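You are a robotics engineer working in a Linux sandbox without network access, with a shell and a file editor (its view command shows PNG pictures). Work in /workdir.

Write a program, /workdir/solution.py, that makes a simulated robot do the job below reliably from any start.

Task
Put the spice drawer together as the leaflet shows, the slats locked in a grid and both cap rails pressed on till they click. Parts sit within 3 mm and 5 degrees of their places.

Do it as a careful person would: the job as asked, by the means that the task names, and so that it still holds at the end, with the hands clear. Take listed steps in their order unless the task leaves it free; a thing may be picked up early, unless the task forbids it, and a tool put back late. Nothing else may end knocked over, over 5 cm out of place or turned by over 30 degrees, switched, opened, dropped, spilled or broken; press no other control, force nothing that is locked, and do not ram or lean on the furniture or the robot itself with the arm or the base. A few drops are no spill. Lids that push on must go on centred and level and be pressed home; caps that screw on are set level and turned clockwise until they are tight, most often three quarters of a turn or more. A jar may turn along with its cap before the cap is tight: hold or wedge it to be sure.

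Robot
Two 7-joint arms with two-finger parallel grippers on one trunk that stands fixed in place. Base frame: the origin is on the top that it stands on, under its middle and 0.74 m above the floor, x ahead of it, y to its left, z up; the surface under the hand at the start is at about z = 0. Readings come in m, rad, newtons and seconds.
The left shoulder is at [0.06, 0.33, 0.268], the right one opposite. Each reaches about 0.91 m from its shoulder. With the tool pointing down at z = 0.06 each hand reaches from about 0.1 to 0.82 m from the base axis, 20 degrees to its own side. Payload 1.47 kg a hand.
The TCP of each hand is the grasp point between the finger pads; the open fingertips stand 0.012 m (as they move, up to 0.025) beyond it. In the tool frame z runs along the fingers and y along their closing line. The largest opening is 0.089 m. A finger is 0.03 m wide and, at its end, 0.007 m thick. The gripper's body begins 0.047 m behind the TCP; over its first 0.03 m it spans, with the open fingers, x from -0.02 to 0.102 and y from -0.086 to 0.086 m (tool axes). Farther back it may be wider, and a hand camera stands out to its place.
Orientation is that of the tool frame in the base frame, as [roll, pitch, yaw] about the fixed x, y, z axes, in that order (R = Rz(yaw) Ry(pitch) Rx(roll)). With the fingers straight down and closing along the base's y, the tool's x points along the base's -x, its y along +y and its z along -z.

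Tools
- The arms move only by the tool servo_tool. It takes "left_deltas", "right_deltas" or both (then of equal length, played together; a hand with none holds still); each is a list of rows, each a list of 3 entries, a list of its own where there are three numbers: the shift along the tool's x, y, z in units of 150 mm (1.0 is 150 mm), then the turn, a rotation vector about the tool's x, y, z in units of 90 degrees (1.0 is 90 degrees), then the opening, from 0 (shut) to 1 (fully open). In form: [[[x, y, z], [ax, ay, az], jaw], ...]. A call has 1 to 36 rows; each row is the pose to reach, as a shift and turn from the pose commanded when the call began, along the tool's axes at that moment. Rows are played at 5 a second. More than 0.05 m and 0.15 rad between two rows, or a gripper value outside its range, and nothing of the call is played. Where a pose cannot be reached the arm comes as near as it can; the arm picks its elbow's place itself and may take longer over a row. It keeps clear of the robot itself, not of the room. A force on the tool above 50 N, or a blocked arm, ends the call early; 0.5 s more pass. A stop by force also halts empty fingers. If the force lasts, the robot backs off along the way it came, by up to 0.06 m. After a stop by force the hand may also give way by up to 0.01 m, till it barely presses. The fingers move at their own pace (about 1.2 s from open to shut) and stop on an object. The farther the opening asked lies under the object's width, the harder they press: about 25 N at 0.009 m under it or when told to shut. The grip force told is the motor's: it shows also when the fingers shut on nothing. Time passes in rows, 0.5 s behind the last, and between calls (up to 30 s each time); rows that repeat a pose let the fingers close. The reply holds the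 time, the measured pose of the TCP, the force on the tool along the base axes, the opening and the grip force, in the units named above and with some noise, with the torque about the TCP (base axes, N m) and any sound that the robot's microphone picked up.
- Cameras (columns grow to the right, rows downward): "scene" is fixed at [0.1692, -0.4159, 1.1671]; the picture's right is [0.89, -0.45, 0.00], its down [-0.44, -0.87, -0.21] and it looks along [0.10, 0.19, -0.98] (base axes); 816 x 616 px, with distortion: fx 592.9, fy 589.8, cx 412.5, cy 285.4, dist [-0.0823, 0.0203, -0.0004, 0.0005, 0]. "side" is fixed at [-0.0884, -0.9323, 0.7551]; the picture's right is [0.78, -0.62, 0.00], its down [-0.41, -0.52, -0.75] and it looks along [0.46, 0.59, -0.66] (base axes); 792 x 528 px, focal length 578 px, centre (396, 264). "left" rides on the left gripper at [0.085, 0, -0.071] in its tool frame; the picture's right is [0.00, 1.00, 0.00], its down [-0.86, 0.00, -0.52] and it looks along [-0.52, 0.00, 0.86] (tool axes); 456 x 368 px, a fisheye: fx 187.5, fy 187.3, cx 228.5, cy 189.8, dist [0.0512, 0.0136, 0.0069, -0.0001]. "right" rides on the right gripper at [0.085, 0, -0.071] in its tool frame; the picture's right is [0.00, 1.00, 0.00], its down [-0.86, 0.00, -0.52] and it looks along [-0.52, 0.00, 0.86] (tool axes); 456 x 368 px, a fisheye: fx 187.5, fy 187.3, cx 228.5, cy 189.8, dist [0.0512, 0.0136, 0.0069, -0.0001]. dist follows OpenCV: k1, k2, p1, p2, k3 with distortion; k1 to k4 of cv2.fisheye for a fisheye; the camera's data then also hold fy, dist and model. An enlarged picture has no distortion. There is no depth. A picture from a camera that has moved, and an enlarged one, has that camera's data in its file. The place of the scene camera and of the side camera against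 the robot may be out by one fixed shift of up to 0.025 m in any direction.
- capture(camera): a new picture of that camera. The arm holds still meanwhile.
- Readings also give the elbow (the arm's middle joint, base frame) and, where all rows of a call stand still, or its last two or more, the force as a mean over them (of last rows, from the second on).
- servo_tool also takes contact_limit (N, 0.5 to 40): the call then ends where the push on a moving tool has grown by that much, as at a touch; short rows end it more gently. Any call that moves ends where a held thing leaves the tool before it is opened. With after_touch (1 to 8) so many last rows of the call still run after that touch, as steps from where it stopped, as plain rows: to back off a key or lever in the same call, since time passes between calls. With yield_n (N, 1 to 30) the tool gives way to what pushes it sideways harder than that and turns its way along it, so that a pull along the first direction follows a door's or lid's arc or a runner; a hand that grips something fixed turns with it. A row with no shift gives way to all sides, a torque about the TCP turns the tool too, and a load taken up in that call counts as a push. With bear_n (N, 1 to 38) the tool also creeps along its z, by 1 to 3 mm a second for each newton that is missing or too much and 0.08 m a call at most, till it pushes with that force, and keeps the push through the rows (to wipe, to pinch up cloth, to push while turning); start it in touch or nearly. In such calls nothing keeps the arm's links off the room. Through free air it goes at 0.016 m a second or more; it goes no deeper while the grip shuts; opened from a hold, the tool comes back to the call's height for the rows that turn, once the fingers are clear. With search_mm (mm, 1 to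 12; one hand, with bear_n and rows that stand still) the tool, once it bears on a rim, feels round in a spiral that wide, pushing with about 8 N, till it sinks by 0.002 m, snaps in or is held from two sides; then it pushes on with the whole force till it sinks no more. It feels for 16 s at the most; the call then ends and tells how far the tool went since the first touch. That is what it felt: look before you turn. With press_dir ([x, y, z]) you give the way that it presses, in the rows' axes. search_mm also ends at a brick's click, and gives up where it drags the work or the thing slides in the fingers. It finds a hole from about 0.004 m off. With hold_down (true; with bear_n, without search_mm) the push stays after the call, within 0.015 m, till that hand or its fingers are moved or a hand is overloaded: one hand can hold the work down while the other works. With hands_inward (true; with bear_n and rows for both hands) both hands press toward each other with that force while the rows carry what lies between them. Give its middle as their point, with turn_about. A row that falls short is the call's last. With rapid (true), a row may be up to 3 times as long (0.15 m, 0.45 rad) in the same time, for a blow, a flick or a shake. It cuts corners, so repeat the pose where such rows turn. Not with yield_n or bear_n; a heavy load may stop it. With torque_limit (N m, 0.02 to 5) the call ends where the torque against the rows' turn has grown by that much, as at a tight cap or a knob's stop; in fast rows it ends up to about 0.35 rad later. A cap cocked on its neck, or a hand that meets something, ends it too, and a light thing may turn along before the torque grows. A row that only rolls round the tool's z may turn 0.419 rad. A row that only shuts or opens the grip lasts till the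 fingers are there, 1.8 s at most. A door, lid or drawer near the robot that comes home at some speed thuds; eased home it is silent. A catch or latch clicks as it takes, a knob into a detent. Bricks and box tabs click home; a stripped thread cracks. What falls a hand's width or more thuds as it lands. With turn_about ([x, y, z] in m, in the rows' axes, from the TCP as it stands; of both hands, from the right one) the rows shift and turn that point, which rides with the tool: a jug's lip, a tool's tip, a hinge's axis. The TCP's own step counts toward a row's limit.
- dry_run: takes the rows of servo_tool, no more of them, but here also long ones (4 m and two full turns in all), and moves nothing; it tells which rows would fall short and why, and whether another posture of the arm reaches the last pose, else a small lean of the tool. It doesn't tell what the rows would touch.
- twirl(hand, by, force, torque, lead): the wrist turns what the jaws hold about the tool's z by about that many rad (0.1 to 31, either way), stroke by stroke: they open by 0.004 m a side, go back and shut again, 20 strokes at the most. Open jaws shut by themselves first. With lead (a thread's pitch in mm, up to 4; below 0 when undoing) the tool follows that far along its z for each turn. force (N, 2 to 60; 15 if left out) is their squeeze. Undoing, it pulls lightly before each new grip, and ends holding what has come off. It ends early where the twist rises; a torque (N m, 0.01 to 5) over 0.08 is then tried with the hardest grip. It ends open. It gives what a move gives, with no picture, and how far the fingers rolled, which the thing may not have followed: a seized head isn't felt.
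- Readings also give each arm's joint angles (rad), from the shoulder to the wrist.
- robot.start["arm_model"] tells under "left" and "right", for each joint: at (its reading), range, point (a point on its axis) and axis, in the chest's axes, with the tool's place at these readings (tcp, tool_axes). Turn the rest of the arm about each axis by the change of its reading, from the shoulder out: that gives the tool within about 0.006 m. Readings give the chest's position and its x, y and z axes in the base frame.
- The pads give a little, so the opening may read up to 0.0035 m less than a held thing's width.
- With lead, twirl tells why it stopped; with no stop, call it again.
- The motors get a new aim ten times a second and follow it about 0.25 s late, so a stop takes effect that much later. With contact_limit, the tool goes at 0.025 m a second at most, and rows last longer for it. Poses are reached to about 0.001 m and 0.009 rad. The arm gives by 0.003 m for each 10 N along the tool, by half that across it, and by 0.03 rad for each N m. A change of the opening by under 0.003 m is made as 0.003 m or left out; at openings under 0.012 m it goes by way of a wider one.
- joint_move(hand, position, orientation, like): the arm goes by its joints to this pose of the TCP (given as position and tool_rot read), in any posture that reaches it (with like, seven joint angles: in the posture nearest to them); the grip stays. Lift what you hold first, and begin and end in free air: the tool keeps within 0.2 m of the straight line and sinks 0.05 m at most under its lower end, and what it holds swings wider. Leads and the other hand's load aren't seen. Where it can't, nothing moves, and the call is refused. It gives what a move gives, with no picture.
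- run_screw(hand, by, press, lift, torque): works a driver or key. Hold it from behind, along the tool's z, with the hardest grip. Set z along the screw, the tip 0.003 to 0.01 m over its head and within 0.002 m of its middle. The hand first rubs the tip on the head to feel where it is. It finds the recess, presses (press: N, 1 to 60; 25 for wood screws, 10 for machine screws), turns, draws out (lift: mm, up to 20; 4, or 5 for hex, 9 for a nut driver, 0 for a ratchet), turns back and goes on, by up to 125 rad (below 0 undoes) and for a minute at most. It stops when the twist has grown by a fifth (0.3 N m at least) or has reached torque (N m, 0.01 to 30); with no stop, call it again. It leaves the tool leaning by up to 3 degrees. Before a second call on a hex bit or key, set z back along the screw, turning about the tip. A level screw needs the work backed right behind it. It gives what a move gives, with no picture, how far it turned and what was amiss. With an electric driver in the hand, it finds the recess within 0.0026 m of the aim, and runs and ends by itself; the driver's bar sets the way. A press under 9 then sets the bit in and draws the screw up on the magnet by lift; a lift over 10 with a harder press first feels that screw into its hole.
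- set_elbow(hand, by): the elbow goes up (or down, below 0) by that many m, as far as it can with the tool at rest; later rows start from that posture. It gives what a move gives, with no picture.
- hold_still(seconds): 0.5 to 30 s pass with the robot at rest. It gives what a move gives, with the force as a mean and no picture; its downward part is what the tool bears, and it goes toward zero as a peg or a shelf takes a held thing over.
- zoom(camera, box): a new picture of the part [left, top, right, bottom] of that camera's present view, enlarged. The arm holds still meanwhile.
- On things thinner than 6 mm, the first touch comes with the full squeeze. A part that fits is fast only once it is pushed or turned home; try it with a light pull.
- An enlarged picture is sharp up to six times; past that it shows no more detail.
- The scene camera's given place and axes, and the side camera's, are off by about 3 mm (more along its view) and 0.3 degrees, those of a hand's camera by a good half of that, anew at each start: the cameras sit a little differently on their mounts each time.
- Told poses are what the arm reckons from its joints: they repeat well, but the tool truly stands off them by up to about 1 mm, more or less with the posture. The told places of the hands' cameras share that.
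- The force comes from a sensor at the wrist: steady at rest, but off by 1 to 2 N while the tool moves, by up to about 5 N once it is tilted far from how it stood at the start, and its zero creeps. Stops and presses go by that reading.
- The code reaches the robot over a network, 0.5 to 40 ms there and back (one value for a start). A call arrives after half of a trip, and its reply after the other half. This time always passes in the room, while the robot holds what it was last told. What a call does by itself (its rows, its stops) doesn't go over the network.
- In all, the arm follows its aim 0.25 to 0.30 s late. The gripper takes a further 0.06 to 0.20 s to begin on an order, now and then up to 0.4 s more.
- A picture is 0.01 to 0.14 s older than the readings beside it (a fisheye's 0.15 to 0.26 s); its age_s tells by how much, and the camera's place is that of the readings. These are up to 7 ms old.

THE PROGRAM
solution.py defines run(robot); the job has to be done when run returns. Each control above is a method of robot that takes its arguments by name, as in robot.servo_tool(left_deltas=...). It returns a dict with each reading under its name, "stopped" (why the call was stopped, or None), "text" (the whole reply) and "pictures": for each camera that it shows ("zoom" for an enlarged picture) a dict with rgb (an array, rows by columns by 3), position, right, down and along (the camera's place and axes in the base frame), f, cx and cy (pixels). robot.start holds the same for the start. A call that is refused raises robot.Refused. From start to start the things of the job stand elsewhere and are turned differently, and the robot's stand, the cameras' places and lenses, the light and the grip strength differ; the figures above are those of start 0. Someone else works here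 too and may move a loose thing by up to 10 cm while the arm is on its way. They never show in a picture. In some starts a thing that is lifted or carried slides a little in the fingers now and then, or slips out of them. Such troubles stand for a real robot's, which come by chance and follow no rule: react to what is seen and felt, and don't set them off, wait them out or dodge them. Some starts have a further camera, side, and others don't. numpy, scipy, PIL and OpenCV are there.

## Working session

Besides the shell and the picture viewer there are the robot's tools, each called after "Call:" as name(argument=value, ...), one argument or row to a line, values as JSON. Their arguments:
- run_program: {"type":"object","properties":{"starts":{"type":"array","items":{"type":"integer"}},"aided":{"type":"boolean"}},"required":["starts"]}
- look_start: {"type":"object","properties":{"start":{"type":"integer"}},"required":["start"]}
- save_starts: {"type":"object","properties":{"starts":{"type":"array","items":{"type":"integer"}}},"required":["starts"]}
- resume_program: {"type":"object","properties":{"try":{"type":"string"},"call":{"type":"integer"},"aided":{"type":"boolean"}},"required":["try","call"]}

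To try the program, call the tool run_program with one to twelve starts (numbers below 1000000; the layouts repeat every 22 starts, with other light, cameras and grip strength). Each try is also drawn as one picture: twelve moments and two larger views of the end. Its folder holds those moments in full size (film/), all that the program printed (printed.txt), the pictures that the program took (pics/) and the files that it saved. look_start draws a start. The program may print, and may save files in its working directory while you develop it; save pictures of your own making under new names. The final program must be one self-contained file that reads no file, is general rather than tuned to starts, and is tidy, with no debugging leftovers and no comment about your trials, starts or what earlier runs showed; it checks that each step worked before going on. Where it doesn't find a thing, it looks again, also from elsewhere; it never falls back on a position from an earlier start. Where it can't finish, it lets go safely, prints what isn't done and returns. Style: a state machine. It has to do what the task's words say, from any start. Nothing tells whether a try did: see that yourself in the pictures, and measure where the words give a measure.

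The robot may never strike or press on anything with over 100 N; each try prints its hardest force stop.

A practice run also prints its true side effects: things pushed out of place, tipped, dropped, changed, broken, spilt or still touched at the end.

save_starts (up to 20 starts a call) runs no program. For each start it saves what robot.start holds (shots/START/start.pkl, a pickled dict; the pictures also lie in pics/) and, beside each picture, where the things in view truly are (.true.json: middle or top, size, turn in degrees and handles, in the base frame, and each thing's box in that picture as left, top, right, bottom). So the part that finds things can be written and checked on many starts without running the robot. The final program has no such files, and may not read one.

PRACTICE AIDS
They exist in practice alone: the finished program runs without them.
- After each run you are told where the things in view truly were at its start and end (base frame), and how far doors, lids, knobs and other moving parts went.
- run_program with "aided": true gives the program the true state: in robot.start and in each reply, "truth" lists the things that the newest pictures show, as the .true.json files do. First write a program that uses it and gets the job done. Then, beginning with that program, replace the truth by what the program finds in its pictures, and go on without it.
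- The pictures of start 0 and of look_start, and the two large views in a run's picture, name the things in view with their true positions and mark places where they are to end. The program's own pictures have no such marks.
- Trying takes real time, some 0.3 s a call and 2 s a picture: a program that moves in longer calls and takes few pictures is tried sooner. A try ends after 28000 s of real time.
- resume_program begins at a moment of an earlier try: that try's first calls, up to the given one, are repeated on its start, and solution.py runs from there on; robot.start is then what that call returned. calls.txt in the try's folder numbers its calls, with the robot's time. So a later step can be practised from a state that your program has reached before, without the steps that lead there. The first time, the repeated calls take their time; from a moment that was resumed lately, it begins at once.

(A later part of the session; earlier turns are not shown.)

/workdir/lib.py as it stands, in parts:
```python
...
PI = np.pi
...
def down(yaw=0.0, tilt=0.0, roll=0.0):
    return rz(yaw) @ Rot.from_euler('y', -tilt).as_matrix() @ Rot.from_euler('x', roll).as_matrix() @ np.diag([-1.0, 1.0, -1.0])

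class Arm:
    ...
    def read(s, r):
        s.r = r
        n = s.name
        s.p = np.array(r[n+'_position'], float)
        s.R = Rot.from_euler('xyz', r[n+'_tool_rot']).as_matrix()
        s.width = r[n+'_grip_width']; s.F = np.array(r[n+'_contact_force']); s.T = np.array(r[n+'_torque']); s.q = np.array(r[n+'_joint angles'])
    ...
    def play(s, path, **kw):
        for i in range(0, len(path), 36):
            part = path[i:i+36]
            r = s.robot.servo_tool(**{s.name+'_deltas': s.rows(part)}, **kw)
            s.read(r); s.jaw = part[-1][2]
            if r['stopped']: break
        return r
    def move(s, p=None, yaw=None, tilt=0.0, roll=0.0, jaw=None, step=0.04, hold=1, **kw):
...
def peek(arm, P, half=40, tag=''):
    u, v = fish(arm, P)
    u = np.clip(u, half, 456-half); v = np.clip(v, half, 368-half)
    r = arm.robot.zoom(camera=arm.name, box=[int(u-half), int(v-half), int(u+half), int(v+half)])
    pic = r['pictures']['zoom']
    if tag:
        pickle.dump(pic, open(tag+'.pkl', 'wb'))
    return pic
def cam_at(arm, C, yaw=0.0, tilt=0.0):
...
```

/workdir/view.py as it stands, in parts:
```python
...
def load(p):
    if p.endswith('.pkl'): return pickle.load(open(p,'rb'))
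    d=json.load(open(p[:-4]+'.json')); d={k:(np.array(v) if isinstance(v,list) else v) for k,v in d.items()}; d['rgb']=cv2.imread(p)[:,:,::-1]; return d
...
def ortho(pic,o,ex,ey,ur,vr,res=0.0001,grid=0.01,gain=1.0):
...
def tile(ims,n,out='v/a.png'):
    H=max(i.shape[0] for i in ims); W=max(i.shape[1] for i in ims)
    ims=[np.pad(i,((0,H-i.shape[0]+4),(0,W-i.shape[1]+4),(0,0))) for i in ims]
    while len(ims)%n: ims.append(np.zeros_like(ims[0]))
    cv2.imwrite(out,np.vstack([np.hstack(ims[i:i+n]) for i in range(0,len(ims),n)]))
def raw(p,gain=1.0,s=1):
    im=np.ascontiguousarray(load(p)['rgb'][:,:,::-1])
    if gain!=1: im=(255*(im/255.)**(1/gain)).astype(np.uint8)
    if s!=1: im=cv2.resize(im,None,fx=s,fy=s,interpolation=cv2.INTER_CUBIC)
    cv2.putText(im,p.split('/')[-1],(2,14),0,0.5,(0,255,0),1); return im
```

Call:
run_program(
  starts=[11,12,13,14,15,16,17,18,19,20,21,27],
  aided=true,
)

```text
start 11: the program ran to its end; ended at 242 s after 130 calls; force stops 0; side effects: none; picture: runs/010_start11/film.png
truly, at the start (base frame, m): drawer back panel middle [0.33, 0.025, 0.04], turned 180.0 degrees; spice drawer front middle [0.33, -0.499, 0.055], turned 0.0 degrees; short divider slat middle [0.33, 0.078, 0.032], turned 0.0 degrees; short divider slat middle [0.33, 0.126, 0.032], turned 0.0 degrees; short divider slat middle [0.33, 0.174, 0.032], turned 0.0 degrees; long divider slat middle [0.33, -0.385, 0.032], turned 0.0 degrees; long divider slat middle [0.33, -0.433, 0.032], turned 0.0 degrees; cap rail middle [0.386, 0.306, 0.007], turned 57.0 degrees; cap rail middle [0.326, -0.658, 0.007], turned -112.0 degrees; drawer leaflet middle [0.596, -0.235, 0.133], turned -88.0 degrees; drawer frame middle [0.315, -0.18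, 0.046], turned -90.0 degrees
truly, at the end (base frame, m): drawer back panel middle [0.419, -0.181, 0.043], turned 90.0 degrees; spice drawer front middle [0.188, -0.181, 0.058], turned -90.0 degrees; short divider slat middle [0.315, -0.248, 0.035], turned 0.0 degrees; short divider slat middle [0.315, -0.181, 0.035], turned 0.0 degrees; short divider slat middle [0.315, -0.114, 0.035], turned 0.0 degrees; long divider slat middle [0.349, -0.181, 0.035], turned -90.0 degrees; long divider slat middle [0.281, -0.181, 0.035], turned -90.0 degrees; cap rail middle [0.315, -0.042, 0.086], turned 90.0 degrees; cap rail middle [0.315, -0.318, 0.086], turned -90.0 degrees; drawer leaflet middle [0.596, -0.235, 0.133], turned -88.0 degrees; drawer frame middle [0.315, -0.18, 0.046], turned -90.0 degrees

start 12: the program ran to its end; ended at 225 s after 123 calls; force stops 0; side effects: none; picture: runs/010_start12/film.png
truly, at the start (base frame, m): drawer back panel middle [0.33, 0.025, 0.04], turned 180.0 degrees; spice drawer front middle [0.33, -0.499, 0.055], turned 0.0 degrees; short divider slat middle [0.33, 0.078, 0.032], turned 0.0 degrees; short divider slat middle [0.33, 0.126, 0.032], turned 0.0 degrees; short divider slat middle [0.33, 0.174, 0.032], turned 0.0 degrees; long divider slat middle [0.33, -0.385, 0.032], turned 0.0 degrees; long divider slat middle [0.33, -0.433, 0.032], turned 0.0 degrees; cap rail middle [0.336, 0.303, 0.007], turned -57.0 degrees; cap rail middle [0.265, -0.621, 0.007], turned -102.0 degrees; drawer frame middle [0.315, -0.18, 0.046], turned -90.0 degrees; drawer leaflet middle [0.592, -0.159, 0.133], turned -90.0 degrees
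truly, at the end (base frame, m): drawer back panel middle [0.419, -0.18, 0.043], turned 90.0 degrees; spice drawer front middle [0.188, -0.179, 0.058], turned -90.0 degrees; short divider slat middle [0.315, -0.246, 0.035], turned 0.0 degrees; short divider slat middle [0.315, -0.179, 0.035], turned 0.0 degrees; short divider slat middle [0.315, -0.112, 0.035], turned 0.0 degrees; long divider slat middle [0.348, -0.179, 0.035], turned -90.0 degrees; long divider slat middle [0.282, -0.18, 0.035], turned -90.0 degrees; cap rail middle [0.315, -0.042, 0.086], turned -90.0 degrees; cap rail middle [0.265, -0.621, 0.007], turned -102.0 degrees; drawer frame middle [0.315, -0.18, 0.046], turned -90.0 degrees
blocked rail [ 0.2654 -0.6209  0.0464]
DROP rail shut at [ 0.2655 -0.6208  0.0464] t 198.6 [([0.265, -0.621, 0.007], -102.0, 0, [0.0, 0.014])]

start 13: the program ran to its end; ended at 209 s after 117 calls; force stops 0; side effects: none; picture: runs/010_start13/film.png
truly, at the start (base frame, m): drawer back panel middle [0.33, 0.025, 0.04], turned 180.0 degrees; spice drawer front middle [0.33, -0.499, 0.055], turned 0.0 degrees; short divider slat middle [0.33, 0.078, 0.032], turned 0.0 degrees; short divider slat middle [0.33, 0.126, 0.032], turned 0.0 degrees; short divider slat middle [0.33, 0.174, 0.032], turned 0.0 degrees; long divider slat middle [0.33, -0.385, 0.032], turned 0.0 degrees; long divider slat middle [0.33, -0.433, 0.032], turned 0.0 degrees; cap rail middle [0.35, 0.251, 0.007], turned -95.0 degrees; cap rail middle [0.385, -0.622, 0.007], turned -83.0 degrees; drawer leaflet middle [0.599, -0.097, 0.133], turned -84.0 degrees; drawer frame middle [0.315, -0.18, 0.046], turned -90.0 degrees
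truly, at the end (base frame, m): drawer back panel middle [0.419, -0.179, 0.043], turned 90.0 degrees; spice drawer front middle [0.189, -0.18, 0.058], turned -90.0 degrees; short divider slat middle [0.315, -0.246, 0.035], turned 0.0 degrees; short divider slat middle [0.315, -0.18, 0.035], turned 0.0 degrees; short divider slat middle [0.315, -0.112, 0.035], turned 0.0 degrees; long divider slat middle [0.349, -0.179, 0.035], turned -90.0 degrees; long divider slat middle [0.282, -0.179, 0.035], turned -90.0 degrees; cap rail middle [0.35, 0.251, 0.007], turned -95.0 degrees; cap rail middle [0.385, -0.625, 0.007], turned -84.0 degrees; drawer frame middle [0.315, -0.18, 0.046], turned -90.0 degrees
high short [ 0.3145 -0.2477  0.1197]
blocked rail [ 0.3848 -0.6228  0.0376]
DROP rail shut at [ 0.3854 -0.6222  0.0373] t 197.8 [([0.385, -0.625, 0.007], -84.0, 0, [0.0, 0.014])]
blocked rail [0.3507 0.2496 0.0458]
DROP rail shut at [0.3497 0.2511 0.0459] t 208.0 [([0.35, 0.251, 0.007], -95.0, 0, [0.0, 0.014]), ([0.385, -0.625, 0.007], -84.0, 0, [0.0, 0.014])]

start 14: the program ran to its end; ended at 240 s after 131 calls; force stops 0; side effects: none; picture: runs/010_start14/film.png
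truly, at the start (base frame, m): drawer back panel middle [0.33, 0.025, 0.04], turned 180.0 degrees; spice drawer front middle [0.33, -0.499, 0.055], turned 0.0 degrees; short divider slat middle [0.33, 0.078, 0.032], turned 0.0 degrees; short divider slat middle [0.33, 0.126, 0.032], turned 0.0 degrees; short divider slat middle [0.33, 0.174, 0.032], turned 0.0 degrees; long divider slat middle [0.33, -0.385, 0.032], turned 0.0 degrees; long divider slat middle [0.33, -0.433, 0.032], turned 0.0 degrees; cap rail middle [0.293, 0.28, 0.007], turned 91.0 degrees; cap rail middle [0.362, -0.676, 0.007], turned 88.0 degrees; drawer leaflet middle [0.602, -0.094, 0.133], turned -88.0 degrees; drawer frame middle [0.315, -0.18, 0.046], turned -90.0 degrees
truly, at the end (base frame, m): drawer back panel middle [0.419, -0.18, 0.043], turned 90.0 degrees; spice drawer front middle [0.188, -0.18, 0.058], turned -90.0 degrees; short divider slat middle [0.316, -0.247, 0.035], turned 0.0 degrees; short divider slat middle [0.315, -0.18, 0.035], turned 0.0 degrees; short divider slat middle [0.315, -0.113, 0.035], turned 0.0 degrees; long divider slat middle [0.349, -0.179, 0.035], turned -90.0 degrees; long divider slat middle [0.282, -0.179, 0.035], turned -90.0 degrees; cap rail middle [0.315, -0.042, 0.088], turned 90.0 degrees; cap rail middle [0.315, -0.318, 0.086], turned 90.0 degrees; drawer frame middle [0.315, -0.18, 0.046], turned -90.0 degrees
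SLID back [-0.0002  0.0003  0.0051] ([0.419, -0.179, 0.13], 90.0, 0, [0.095, 0.166])
SLID front [-0.0013  0.0011  0.0034] ([0.187, -0.178, 0.146], -90.0, 1, [0.095, 0.197])

start 15: the program ran to its end; ended at 240 s after 129 calls; force stops 0; side effects: none; picture: runs/010_start15/film.png
truly, at the start (base frame, m): drawer back panel middle [0.33, 0.025, 0.04], turned -180.0 degrees; spice drawer front middle [0.33, -0.499, 0.055], turned 0.0 degrees; short divider slat middle [0.33, 0.078, 0.032], turned 0.0 degrees; short divider slat middle [0.33, 0.126, 0.032], turned 0.0 degrees; short divider slat middle [0.33, 0.174, 0.032], turned 0.0 degrees; long divider slat middle [0.33, -0.385, 0.032], turned 0.0 degrees; long divider slat middle [0.33, -0.433, 0.032], turned 0.0 degrees; cap rail middle [0.281, 0.296, 0.007], turned -101.0 degrees; cap rail middle [0.354, -0.646, 0.007], turned 116.0 degrees; drawer leaflet middle [0.614, -0.166, 0.133], turned -89.0 degrees; drawer frame middle [0.315, -0.18, 0.046], turned -90.0 degrees
truly, at the end (base frame, m): drawer back panel middle [0.42, -0.18, 0.043], turned 90.0 degrees; spice drawer front middle [0.189, -0.18, 0.058], turned -90.0 degrees; short divider slat middle [0.315, -0.247, 0.035], turned 0.0 degrees; short divider slat middle [0.315, -0.18, 0.035], turned 0.0 degrees; short divider slat middle [0.315, -0.113, 0.035], turned 0.0 degrees; long divider slat middle [0.348, -0.181, 0.035], turned -90.0 degrees; long divider slat middle [0.282, -0.18, 0.035], turned -90.0 degrees; cap rail middle [0.315, -0.042, 0.088], turned -90.0 degrees; cap rail middle [0.31, -0.318, 0.101], turned 90.0 degrees; drawer frame middle [0.315, -0.18, 0.046], turned -90.0 degrees
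MOVED [ 0.354 -0.646] ([0.306, -0.701, 0.007], 116.0, 0, [0.0, 0.014])
high rail [ 0.3156 -0.3181  0.1194]

start 16: the program ran to its end; ended at 214 s after 117 calls; force stops 0; side effects: none; picture: runs/010_start16/film.png
truly, at the start (base frame, m): drawer back panel middle [0.328, 0.025, 0.04], turned 180.0 degrees; spice drawer front middle [0.33, -0.499, 0.055], turned 0.0 degrees; short divider slat middle [0.33, 0.078, 0.032], turned 0.0 degrees; short divider slat middle [0.33, 0.126, 0.032], turned 0.0 degrees; short divider slat middle [0.33, 0.174, 0.032], turned 0.0 degrees; long divider slat middle [0.33, -0.385, 0.032], turned 0.0 degrees; long divider slat middle [0.33, -0.433, 0.032], turned 0.0 degrees; cap rail middle [0.334, 0.249, 0.007], turned -93.0 degrees; cap rail middle [0.31, -0.557, 0.007], turned -89.0 degrees; drawer leaflet middle [0.608, -0.096, 0.133], turned -90.0 degrees; drawer frame middle [0.315, -0.18, 0.046], turned -90.0 degrees
truly, at the end (base frame, m): drawer back panel middle [0.419, -0.18, 0.043], turned 90.0 degrees; spice drawer front middle [0.188, -0.181, 0.058], turned -90.0 degrees; short divider slat middle [0.315, -0.247, 0.035], turned 0.0 degrees; short divider slat middle [0.315, -0.18, 0.035], turned 0.0 degrees; short divider slat middle [0.315, -0.113, 0.035], turned 0.0 degrees; long divider slat middle [0.349, -0.18, 0.035], turned -90.0 degrees; long divider slat middle [0.282, -0.18, 0.035], turned -90.0 degrees; cap rail middle [0.334, 0.249, 0.007], turned -93.0 degrees; cap rail middle [0.31, -0.558, 0.007], turned -89.0 degrees; drawer frame middle [0.315, -0.18, 0.046], turned -90.0 degrees
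SLID long [ 0.0006 -0.0007  0.0052] ([0.282, -0.18, 0.14], -90.0, 4, [0.102, 0.177])
blocked rail [ 0.3102 -0.5573  0.0383]
DROP rail shut at [ 0.3099 -0.5569  0.0385] t 202.6 [([0.31, -0.558, 0.007], -89.0, 0, [0.0, 0.014])]
blocked rail [0.3343 0.2493 0.0458]
DROP rail shut at [0.3342 0.2493 0.0458] t 212.7 [([0.334, 0.249, 0.007], -93.0, 0, [0.0, 0.014]), ([0.31, -0.558, 0.007], -89.0, 0, [0.0, 0.014])]

start 17: the program ran to its end; ended at 240 s after 131 calls; force stops 0; side effects: none; picture: runs/010_start17/film.png
truly, at the start (base frame, m): drawer back panel middle [0.33, 0.025, 0.04], turned -180.0 degrees; spice drawer front middle [0.33, -0.499, 0.055], turned 0.0 degrees; short divider slat middle [0.33, 0.078, 0.032], turned 0.0 degrees; short divider slat middle [0.33, 0.126, 0.032], turned 0.0 degrees; short divider slat middle [0.33, 0.174, 0.032], turned 0.0 degrees; long divider slat middle [0.33, -0.385, 0.032], turned 0.0 degrees; long divider slat middle [0.33, -0.433, 0.032], turned 0.0 degrees; cap rail middle [0.3, 0.297, 0.007], turned 107.0 degrees; cap rail middle [0.4, -0.645, 0.007], turned 85.0 degrees; drawer leaflet middle [0.601, -0.125, 0.133], turned -93.0 degrees; drawer frame middle [0.315, -0.18, 0.046], turned -90.0 degrees
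truly, at the end (base frame, m): drawer back panel middle [0.419, -0.18, 0.043], turned 90.0 degrees; spice drawer front middle [0.189, -0.18, 0.058], turned -90.0 degrees; short divider slat middle [0.315, -0.247, 0.035], turned 0.0 degrees; short divider slat middle [0.315, -0.18, 0.035], turned 0.0 degrees; short divider slat middle [0.315, -0.113, 0.035], turned 0.0 degrees; long divider slat middle [0.349, -0.18, 0.035], turned -90.0 degrees; long divider slat middle [0.282, -0.18, 0.035], turned -90.0 degrees; cap rail middle [0.315, -0.042, 0.088], turned 90.0 degrees; cap rail middle [0.315, -0.318, 0.086], turned 90.0 degrees; drawer frame middle [0.315, -0.18, 0.046], turned -90.0 degrees
high back [ 0.4189 -0.1807  0.0802]
SLID front [-0.0005 -0.      0.0067] ([0.188, -0.18, 0.143], -90.0, 1, [0.091, 0.195])
high front [ 0.1852 -0.1799  0.1148]
SLID long [-0.0002 -0.0006  0.0044] ([0.282, -0.18, 0.142], -90.0, 3, [0.109, 0.176])

start 18: the program ran to its end; ended at 240 s after 130 calls; force stops 0; side effects: none; picture: runs/010_start18/film.png
truly, at the start (base frame, m): drawer back panel middle [0.33, 0.025, 0.04], turned 180.0 degrees; spice drawer front middle [0.33, -0.499, 0.055], turned 0.0 degrees; short divider slat middle [0.33, 0.078, 0.032], turned 0.0 degrees; short divider slat middle [0.33, 0.126, 0.032], turned 0.0 degrees; short divider slat middle [0.33, 0.174, 0.032], turned 0.0 degrees; long divider slat middle [0.33, -0.385, 0.032], turned 0.0 degrees; long divider slat middle [0.33, -0.433, 0.032], turned 0.0 degrees; cap rail middle [0.341, 0.326, 0.007], turned 97.0 degrees; cap rail middle [0.336, -0.685, 0.007], turned -114.0 degrees; drawer leaflet middle [0.593, -0.079, 0.133], turned -90.0 degrees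; drawer frame middle [0.315, -0.18, 0.046], turned -90.0 degrees
truly, at the end (base frame, m): drawer back panel middle [0.419, -0.179, 0.043], turned 90.0 degrees; spice drawer front middle [0.188, -0.18, 0.058], turned -90.0 degrees; short divider slat middle [0.315, -0.247, 0.035], turned 0.0 degrees; short divider slat middle [0.315, -0.18, 0.035], turned 0.0 degrees; short divider slat middle [0.315, -0.113, 0.035], turned 0.0 degrees; long divider slat middle [0.349, -0.18, 0.035], turned -90.0 degrees; long divider slat middle [0.282, -0.18, 0.035], turned -90.0 degrees; cap rail middle [0.315, -0.042, 0.086], turned 90.0 degrees; cap rail middle [0.315, -0.318, 0.086], turned -90.0 degrees; drawer frame middle [0.315, -0.18, 0.046], turned -90.0 degrees

start 19: the program ran to its end; ended at 226 s after 124 calls; force stops 0; side effects: none; picture: runs/010_start19/film.png
truly, at the start (base frame, m): drawer back panel middle [0.33, 0.025, 0.04], turned 180.0 degrees; spice drawer front middle [0.33, -0.499, 0.055], turned 0.0 degrees; short divider slat middle [0.33, 0.078, 0.032], turned 0.0 degrees; short divider slat middle [0.33, 0.126, 0.032], turned 0.0 degrees; short divider slat middle [0.33, 0.174, 0.032], turned 0.0 degrees; long divider slat middle [0.33, -0.385, 0.032], turned 0.0 degrees; long divider slat middle [0.33, -0.433, 0.032], turned 0.0 degrees; cap rail middle [0.345, 0.309, 0.007], turned -128.0 degrees; cap rail middle [0.415, -0.616, 0.007], turned -58.0 degrees; drawer leaflet middle [0.597, -0.149, 0.133], turned -85.0 degrees; drawer frame middle [0.315, -0.18, 0.046], turned -90.0 degrees
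truly, at the end (base frame, m): drawer back panel middle [0.419, -0.18, 0.043], turned 90.0 degrees; spice drawer front middle [0.188, -0.179, 0.058], turned -90.0 degrees; short divider slat middle [0.315, -0.247, 0.035], turned 0.0 degrees; short divider slat middle [0.315, -0.18, 0.035], turned 0.0 degrees; short divider slat middle [0.315, -0.113, 0.035], turned 0.0 degrees; long divider slat middle [0.349, -0.18, 0.035], turned -90.0 degrees; long divider slat middle [0.281, -0.179, 0.035], turned -90.0 degrees; cap rail middle [0.315, -0.042, 0.086], turned -90.0 degrees; cap rail middle [0.415, -0.616, 0.007], turned -58.0 degrees; drawer frame middle [0.315, -0.18, 0.046], turned -90.0 degrees
blocked rail [ 0.415  -0.6172  0.0461]
DROP rail shut at [ 0.4156 -0.6159  0.046 ] t 199.2 [([0.415, -0.616, 0.007], -58.0, 0, [0.0, 0.014])]

start 20: the program ran to its end; ended at 227 s after 125 calls; force stops 0; side effects: none; picture: runs/010_start20/film.png
truly, at the start (base frame, m): drawer back panel middle [0.33, 0.025, 0.04], turned -180.0 degrees; spice drawer front middle [0.33, -0.499, 0.055], turned 0.0 degrees; short divider slat middle [0.33, 0.078, 0.032], turned 0.0 degrees; short divider slat middle [0.33, 0.126, 0.032], turned 0.0 degrees; short divider slat middle [0.33, 0.174, 0.032], turned 0.0 degrees; long divider slat middle [0.33, -0.385, 0.032], turned 0.0 degrees; long divider slat middle [0.33, -0.433, 0.032], turned 0.0 degrees; cap rail middle [0.363, 0.276, 0.007], turned -82.0 degrees; cap rail middle [0.273, -0.646, 0.007], turned 81.0 degrees; drawer leaflet middle [0.604, -0.161, 0.133], turned -87.0 degrees; drawer frame middle [0.315, -0.18, 0.046], turned -90.0 degrees
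truly, at the end (base frame, m): drawer back panel middle [0.42, -0.18, 0.043], turned 90.0 degrees; spice drawer front middle [0.188, -0.18, 0.058], turned -90.0 degrees; short divider slat middle [0.315, -0.247, 0.035], turned 0.0 degrees; short divider slat middle [0.315, -0.18, 0.035], turned 0.0 degrees; short divider slat middle [0.326, 0.036, 0.026], turned 0.0 degrees; long divider slat middle [0.349, -0.18, 0.035], turned -90.0 degrees; long divider slat middle [0.282, -0.181, 0.035], turned -90.0 degrees; cap rail middle [0.315, -0.042, 0.086], turned -90.0 degrees; cap rail middle [0.315, -0.318, 0.086], turned 90.0 degrees; drawer frame middle [0.315, -0.18, 0.046], turned -90.0 degrees
SLID short [-0.0002 -0.0005  0.0027] ([0.315, -0.179, 0.143], 0.0, 0, [0.116, 0.17])
DROP short carry at [ 0.3195 -0.0139  0.1644] t 124.2 [([0.326, 0.036, 0.026], 0.0, 90, [0.023, 0.029])]
SLID rail [0.0005 0.0001 0.0031] ([0.316, -0.041, 0.122], -90.0, 0, [0.115, 0.129])

start 21: the program ran to its end; ended at 209 s after 117 calls; force stops 0; side effects: none; picture: runs/010_start21/film.png
truly, at the start (base frame, m): drawer back panel middle [0.33, 0.025, 0.04], turned -180.0 degrees; spice drawer front middle [0.33, -0.499, 0.055], turned 0.0 degrees; short divider slat middle [0.33, 0.078, 0.032], turned 0.0 degrees; short divider slat middle [0.33, 0.126, 0.032], turned 0.0 degrees; short divider slat middle [0.33, 0.174, 0.032], turned 0.0 degrees; long divider slat middle [0.33, -0.385, 0.032], turned 0.0 degrees; long divider slat middle [0.33, -0.433, 0.032], turned 0.0 degrees; cap rail middle [0.363, 0.26, 0.007], turned -105.0 degrees; cap rail middle [0.416, -0.572, 0.007], turned 85.0 degrees; drawer leaflet middle [0.608, -0.187, 0.133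], turned -87.0 degrees; drawer frame middle [0.315, -0.18, 0.046], turned -90.0 degrees
truly, at the end (base frame, m): drawer back panel middle [0.419, -0.179, 0.043], turned 90.0 degrees; spice drawer front middle [0.188, -0.18, 0.058], turned -90.0 degrees; short divider slat middle [0.315, -0.247, 0.035], turned 0.0 degrees; short divider slat middle [0.315, -0.18, 0.035], turned 0.0 degrees; short divider slat middle [0.315, -0.113, 0.035], turned 0.0 degrees; long divider slat middle [0.348, -0.18, 0.035], turned -90.0 degrees; long divider slat middle [0.282, -0.181, 0.035], turned -90.0 degrees; cap rail middle [0.363, 0.26, 0.007], turned -105.0 degrees; cap rail middle [0.416, -0.572, 0.007], turned 85.0 degrees; drawer frame middle [0.315, -0.18, 0.046], turned -90.0 degrees
blocked rail [ 0.4158 -0.5747  0.044 ]
DROP rail shut at [ 0.4166 -0.5711  0.044 ] t 198.3 [([0.416, -0.572, 0.007], 85.0, 0, [0.0, 0.014])]
blocked rail [0.3638 0.2596 0.0457]
DROP rail shut at [0.3633 0.2597 0.0457] t 208.0 [([0.363, 0.26, 0.007], -105.0, 0, [0.0, 0.014])]

start 27: the program ran to its end; ended at 215 s after 131 calls; force stops 0; side effects: none; picture: runs/010_start27/film.png
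truly, at the start (base frame, m): drawer back panel middle [0.33, 0.025, 0.04], turned -180.0 degrees; spice drawer front middle [0.33, -0.499, 0.055], turned 0.0 degrees; short divider slat middle [0.33, 0.078, 0.032], turned 0.0 degrees; short divider slat middle [0.33, 0.126, 0.032], turned 0.0 degrees; short divider slat middle [0.33, 0.174, 0.032], turned 0.0 degrees; long divider slat middle [0.33, -0.385, 0.032], turned 0.0 degrees; long divider slat middle [0.33, -0.433, 0.032], turned 0.0 degrees; cap rail middle [0.329, 0.277, 0.007], turned 110.0 degrees; cap rail middle [0.31, -0.653, 0.007], turned 60.0 degrees; drawer frame middle [0.315, -0.18, 0.046], turned -90.0 degrees; drawer leaflet middle [0.592, -0.202, 0.133], turned -87.0 degrees
truly, at the end (base frame, m): drawer back panel middle [0.423, -0.179, 0.099], turned 89.0 degrees; spice drawer front middle [0.193, -0.179, 0.058], turned -90.0 degrees; short divider slat middle [0.326, -0.249, 0.011], turned 12.0 degrees; short divider slat middle [0.319, -0.155, 0.035], turned 19.0 degrees; short divider slat middle [0.305, -0.086, 0.049], turned -6.0 degrees; long divider slat middle [0.377, -0.17, 0.056], turned -97.0 degrees; long divider slat middle [0.289, -0.179, 0.076], turned -92.0 degrees; cap rail middle [0.316, -0.014, 0.009], turned -92.0 degrees; cap rail middle [0.318, -0.319, 0.097], turned 85.0 degrees; drawer frame middle [0.319, -0.18, 0.046], turned -90.0 degrees
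high back [ 0.4201 -0.1791  0.1327]
SLID short [-0.      0.0002 -0.0007] ([0.316, -0.247, 0.145], 1.0, 14, [0.094, 0.197])
high short [ 0.3158 -0.2499  0.1264]
SLID short [-0.0004  0.0001  0.0003] ([0.314, -0.181, 0.145], 0.0, 7, [0.105, 0.184])
high short [ 0.3143 -0.1808  0.1279]
high short [ 0.3147 -0.113   0.1117]
SLID long [-0.0008 -0.0012 -0.0016] ([0.35, -0.179, 0.147], -90.0, 4, [0.11, 0.184])
high long [ 0.3467 -0.215   0.0948]
high long [ 0.2811 -0.214   0.1054]
high rail [ 0.3166 -0.0393  0.1373]
```

```bash
cd /workdir
cat lib.py > solution.py; cat >> solution.py <<'EOF'

def err(a, p, yaw):
    return np.round(np.r_[(a.p-p)*1000, 1000*Rot.from_matrix(a.R @ down(yaw).T).as_rotvec()],1)
def run(robot):
    L, R = Arm(robot,'left'), Arm(robot,'right')
    out = open('log.txt','w')
    def P(*a): print(*a, file=out, flush=True)
    R.move([0.3,-0.6,0.3], PI)
    L.move([0.35,0.1,0.3], PI)
    for p, yaw in ((np.array([0.315,-0.18,0.2]), PI), (np.array([0.42,-0.18,0.2]), PI/2)):
        L.move(p, yaw); P('arrive', err(L,p,yaw))
        for i in range(2):
            L.read(robot.hold_still(seconds=1.0)); P('hold', err(L,p,yaw))
        for i in range(2):
            L.play([(L.p, L.R, L.jaw)]*3); P('zero', err(L,p,yaw))
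        for i in range(5):
            L.move(p, yaw, hold=3); P('corr', err(L,p,yaw))
        for i in range(6):
            L.play([(L.p-[0,0,0.0025*k], L.R, L.jaw) for k in (1,2)]); p = p-[0,0,0.005]; P('step', err(L,p,yaw))
    r = robot.joint_move(hand='left', position=[0.35,0.05,0.3], orientation=[PI,0,0], like=[0.77,-0.3,0,2.0,0,1.3,0.77]); L.read(r); P(r['text'])
    R.move([0.33,-0.3,0.3], 1.5*PI); 
    R.move([0.33,-0.3,0.3], PI/2)
    R.move([0.35,-0.25,0.3], PI/2, 0.8)
    L.move([0.35,0.05,0.22], PI/2)
    for yaw in (PI/2, PI):
        for jaw in (1.0, 0.62, 0.3, 0.07):
            L.move([0.35,0.05,0.22], yaw, jaw=jaw, hold=6)
            pic = peek(R, [0.35,0.05,0.29], 80); pic['pose']=(L.p,L.R,L.width); pickle.dump(pic, open(f'g_{yaw:.1f}_{jaw}.pkl','wb'))
    R.move([0.33,-0.3,0.3], PI)
    L.move([0.33,0.12,0.25], PI, jaw=1.0)
    cam_at(L, [0.375,0.126,0.26], PI); peek(L,[0.33,0.126,0.02],90,'rackL')
    cam_at(L, [0.55,0.2,0.2], PI, 0.4); peek(L,[0.375,0.17,0.01],50,'rackL2')
    cam_at(R, [0.375,-0.55,0.26], PI); peek(R,[0.33,-0.53,0.02],90,'rackR')
EOF
```

```text
(no output)
```

Call:
run_program(
  starts=[3],
)

```text
start 3: the program ran to its end; ended at 96 s after 63 calls; force stops 0; side effects: none; picture: runs/011_start3/film.png
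truly, at the start (base frame, m): drawer back panel middle [0.33, 0.025, 0.04], turned 180.0 degrees; spice drawer front middle [0.403, -0.673, 0.05], turned 0.0 degrees; short divider slat middle [0.33, 0.078, 0.032], turned 0.0 degrees; short divider slat middle [0.33, 0.126, 0.032], turned 0.0 degrees; short divider slat middle [0.33, 0.174, 0.032], turned 0.0 degrees; long divider slat middle [0.33, -0.385, 0.032], turned 0.0 degrees; long divider slat middle [0.33, -0.433, 0.032], turned 0.0 degrees; cap rail middle [0.232, 0.268, 0.007], turned -88.0 degrees; cap rail middle [0.437, -0.562, 0.007], turned -94.0 degrees; drawer leaflet middle [0.608, -0.163, 0.133], turned -89.0 degrees; drawer frame middle [0.315, -0.18, 0.046], turned -90.0 degrees
truly, at the end (base frame, m): drawer back panel middle [0.33, 0.025, 0.04], turned 180.0 degrees; spice drawer front middle [0.403, -0.673, 0.05], turned 0.0 degrees; short divider slat middle [0.33, 0.078, 0.032], turned 0.0 degrees; short divider slat middle [0.33, 0.126, 0.032], turned 0.0 degrees; short divider slat middle [0.33, 0.174, 0.032], turned 0.0 degrees; long divider slat middle [0.33, -0.385, 0.032], turned 0.0 degrees; long divider slat middle [0.33, -0.433, 0.032], turned 0.0 degrees; cap rail middle [0.232, 0.268, 0.007], turned -88.0 degrees; cap rail middle [0.437, -0.562, 0.007], turned -94.0 degrees; drawer frame middle [0.315, -0.18, 0.046], turned -90.0 degrees; drawer leaflet middle [0.608, -0.163, 0.133], turned -89.0 degrees
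left at [0.2907 0.1262 0.1889] err [ 0.0007  0.0002 -0.0001] None [ 7.170e-01 -5.220e-01  7.000e-03  2.641e+00  2.000e-03  1.025e+00
  7.240e-01]
left at [0.4441 0.2005 0.1683] err [0.     0.0005 0.0006] None [ 0.545  0.164 -0.291  1.997  0.145  1.375  0.192]
right at [ 0.2897 -0.5499  0.1897] err [-0.0003  0.0001  0.0007] None [-0.798 -0.483  0.033  2.611  0.016  1.016 -0.773]
```

```bash
cd /workdir; d=$(ls -d runs/*_start3 | tail -1); head -32 $d/log.txt;  python3 -c "
from view import *
d='$d/'
X,Y,Z=np.eye(3)
ims=[]
for n in ('1.6_1.0','1.6_0.62','1.6_0.3','1.6_0.07','3.1_0.3'):
    pic=load(d+'g_'+n+'.pkl'); p,R,w=pic['pose']; print(w)
    ims.append(ortho(pic,p,R[:,1] if n[0]=='1' else R[:,0],-R[:,2],(-0.1,0.1) if n[0]=='1' else (-0.07,0.13),(-0.035,0.2),res=0.0005,grid=0.02,gain=1.6))
tile(ims,5)
"
```

```text
arrive [-0.3 -0.3 -0.5  0.6  0.   1. ]
hold [-0.1  0.1 -0.4  0.6  0.   1. ]
hold [-0.1  0.1 -0.4  0.6  0.   1. ]
zero [-0.2  0.1 -0.4  0.6  0.   1. ]
zero [-0.2  0.1 -0.4  0.6  0.   1. ]
corr [-0.2  0.1 -0.4  0.6  0.   1. ]
corr [ 0.5 -0.6  0.6  0.6 -0.  -7. ]
corr [-0.3  0.4 -0.4 -0.4 -0.   2. ]
corr [-0.4  0.1  0.6 -0.4 -0.   2. ]
corr [ 0.1 -0.5 -0.5 -0.4 -0.   2. ]
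step [ 0.3 -0.4 -0.4 -0.4 -0.   2. ]
step [ 0.2 -0.6 -0.6 -0.4 -0.   2. ]
step [ 0.  -0.1 -0.4 -0.4  2.   2. ]
step [-0.2 -0.1 -0.9 -0.4  2.   2. ]
step [ 0.1 -0.3 -0.3 -0.4 -0.   2. ]
step [ 0.1 -0.1 -0.2 -0.4 -0.   2. ]
arrive [ 0.  -0.8 -0.1 -4.   1.6 -3.2]
hold [ 0.  -0.7 -0.2 -4.  -0.4 -2.2]
hold [ 0.  -0.7 -0.2 -4.  -0.4 -2.2]
zero [ 0.  -0.7 -0.1 -4.  -0.4 -2.2]
zero [ 0.  -0.7 -0.2 -4.  -0.4 -2.2]
corr [ 0.2  0.6 -0.2  9.   0.4 -2.2]
corr [ 0.  -0.4  0.2 -3.   1.6 -1.2]
corr [ 0.1 -0.4  0.2 -3.   0.4 -1.2]
corr [ 0.1  0.8  0.   2.  -6.6  6.8]
corr [ 0.1 -0.4  0.   3.   5.6 -1.2]
step [-0.4 -0.1  0.2  3.   5.6 -1.2]
step [-0.5 -0.2  0.   3.   5.6 -1.2]
step [-0.1 -0.2 -0.3  3.   6.6 -2.2]
step [ 0.  -0.6  0.2  4.   5.6 -1.2]
step [ 0.  -0.3 -1.   3.   7.6 -2.2]
step [-0.2 -0.7 -0.3  3.   5.6 -1.2]
0.0887
0.0548
0.0267
0.006
0.0267
```

View /workdir/v/a.png

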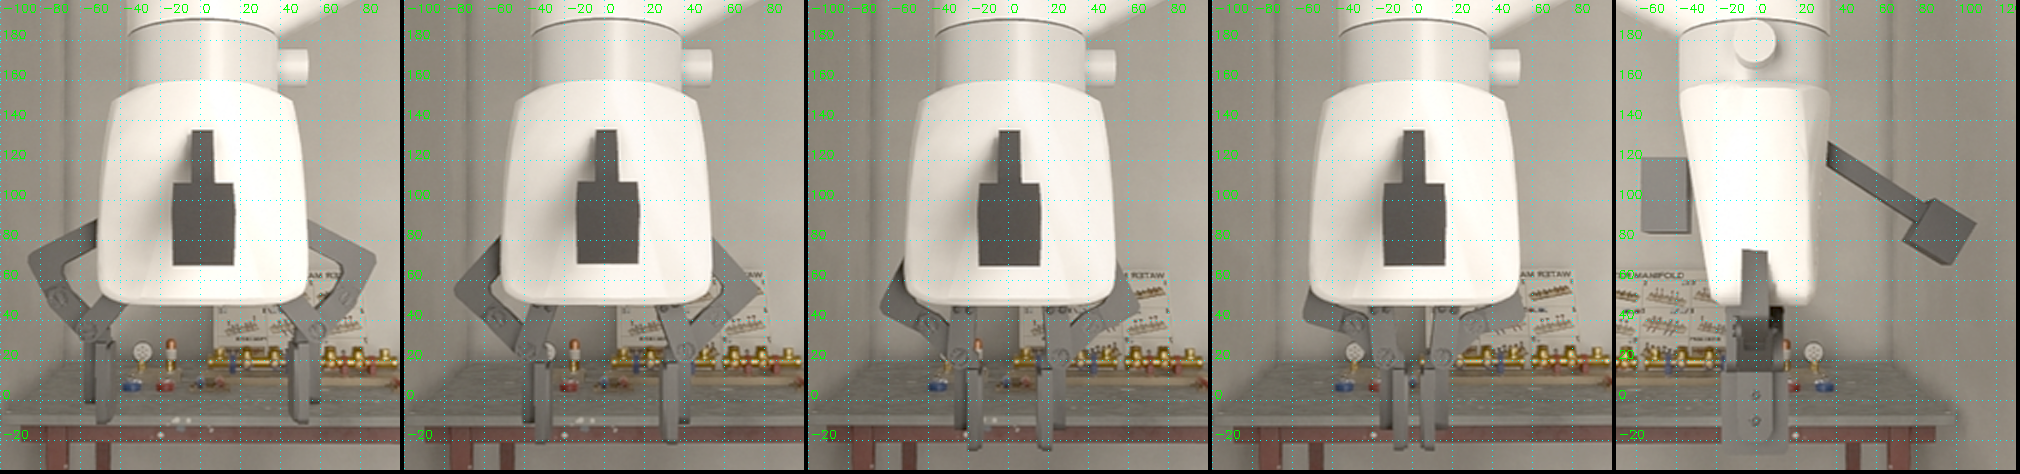

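```bash
cd /workdir; python3 -c "
from view import *
d='runs/011_start3/'
X,Y,Z=np.eye(3)
k=dict(res=0.0004,grid=0.01,gain=1.7)
a=ortho(load(d+'rackL.pkl'),[0,0,0.023],Y,X,(-0.01,0.25),(0.23,0.43),**k)
b=ortho(load(d+'rackR.pkl'),[0,0,0.023],Y,X,(-0.61,-0.35),(0.23,0.43),**k)
tile([a,b,raw(d+'rackL2.pkl',1.7)],3)
"
```

```text
(no output)
```

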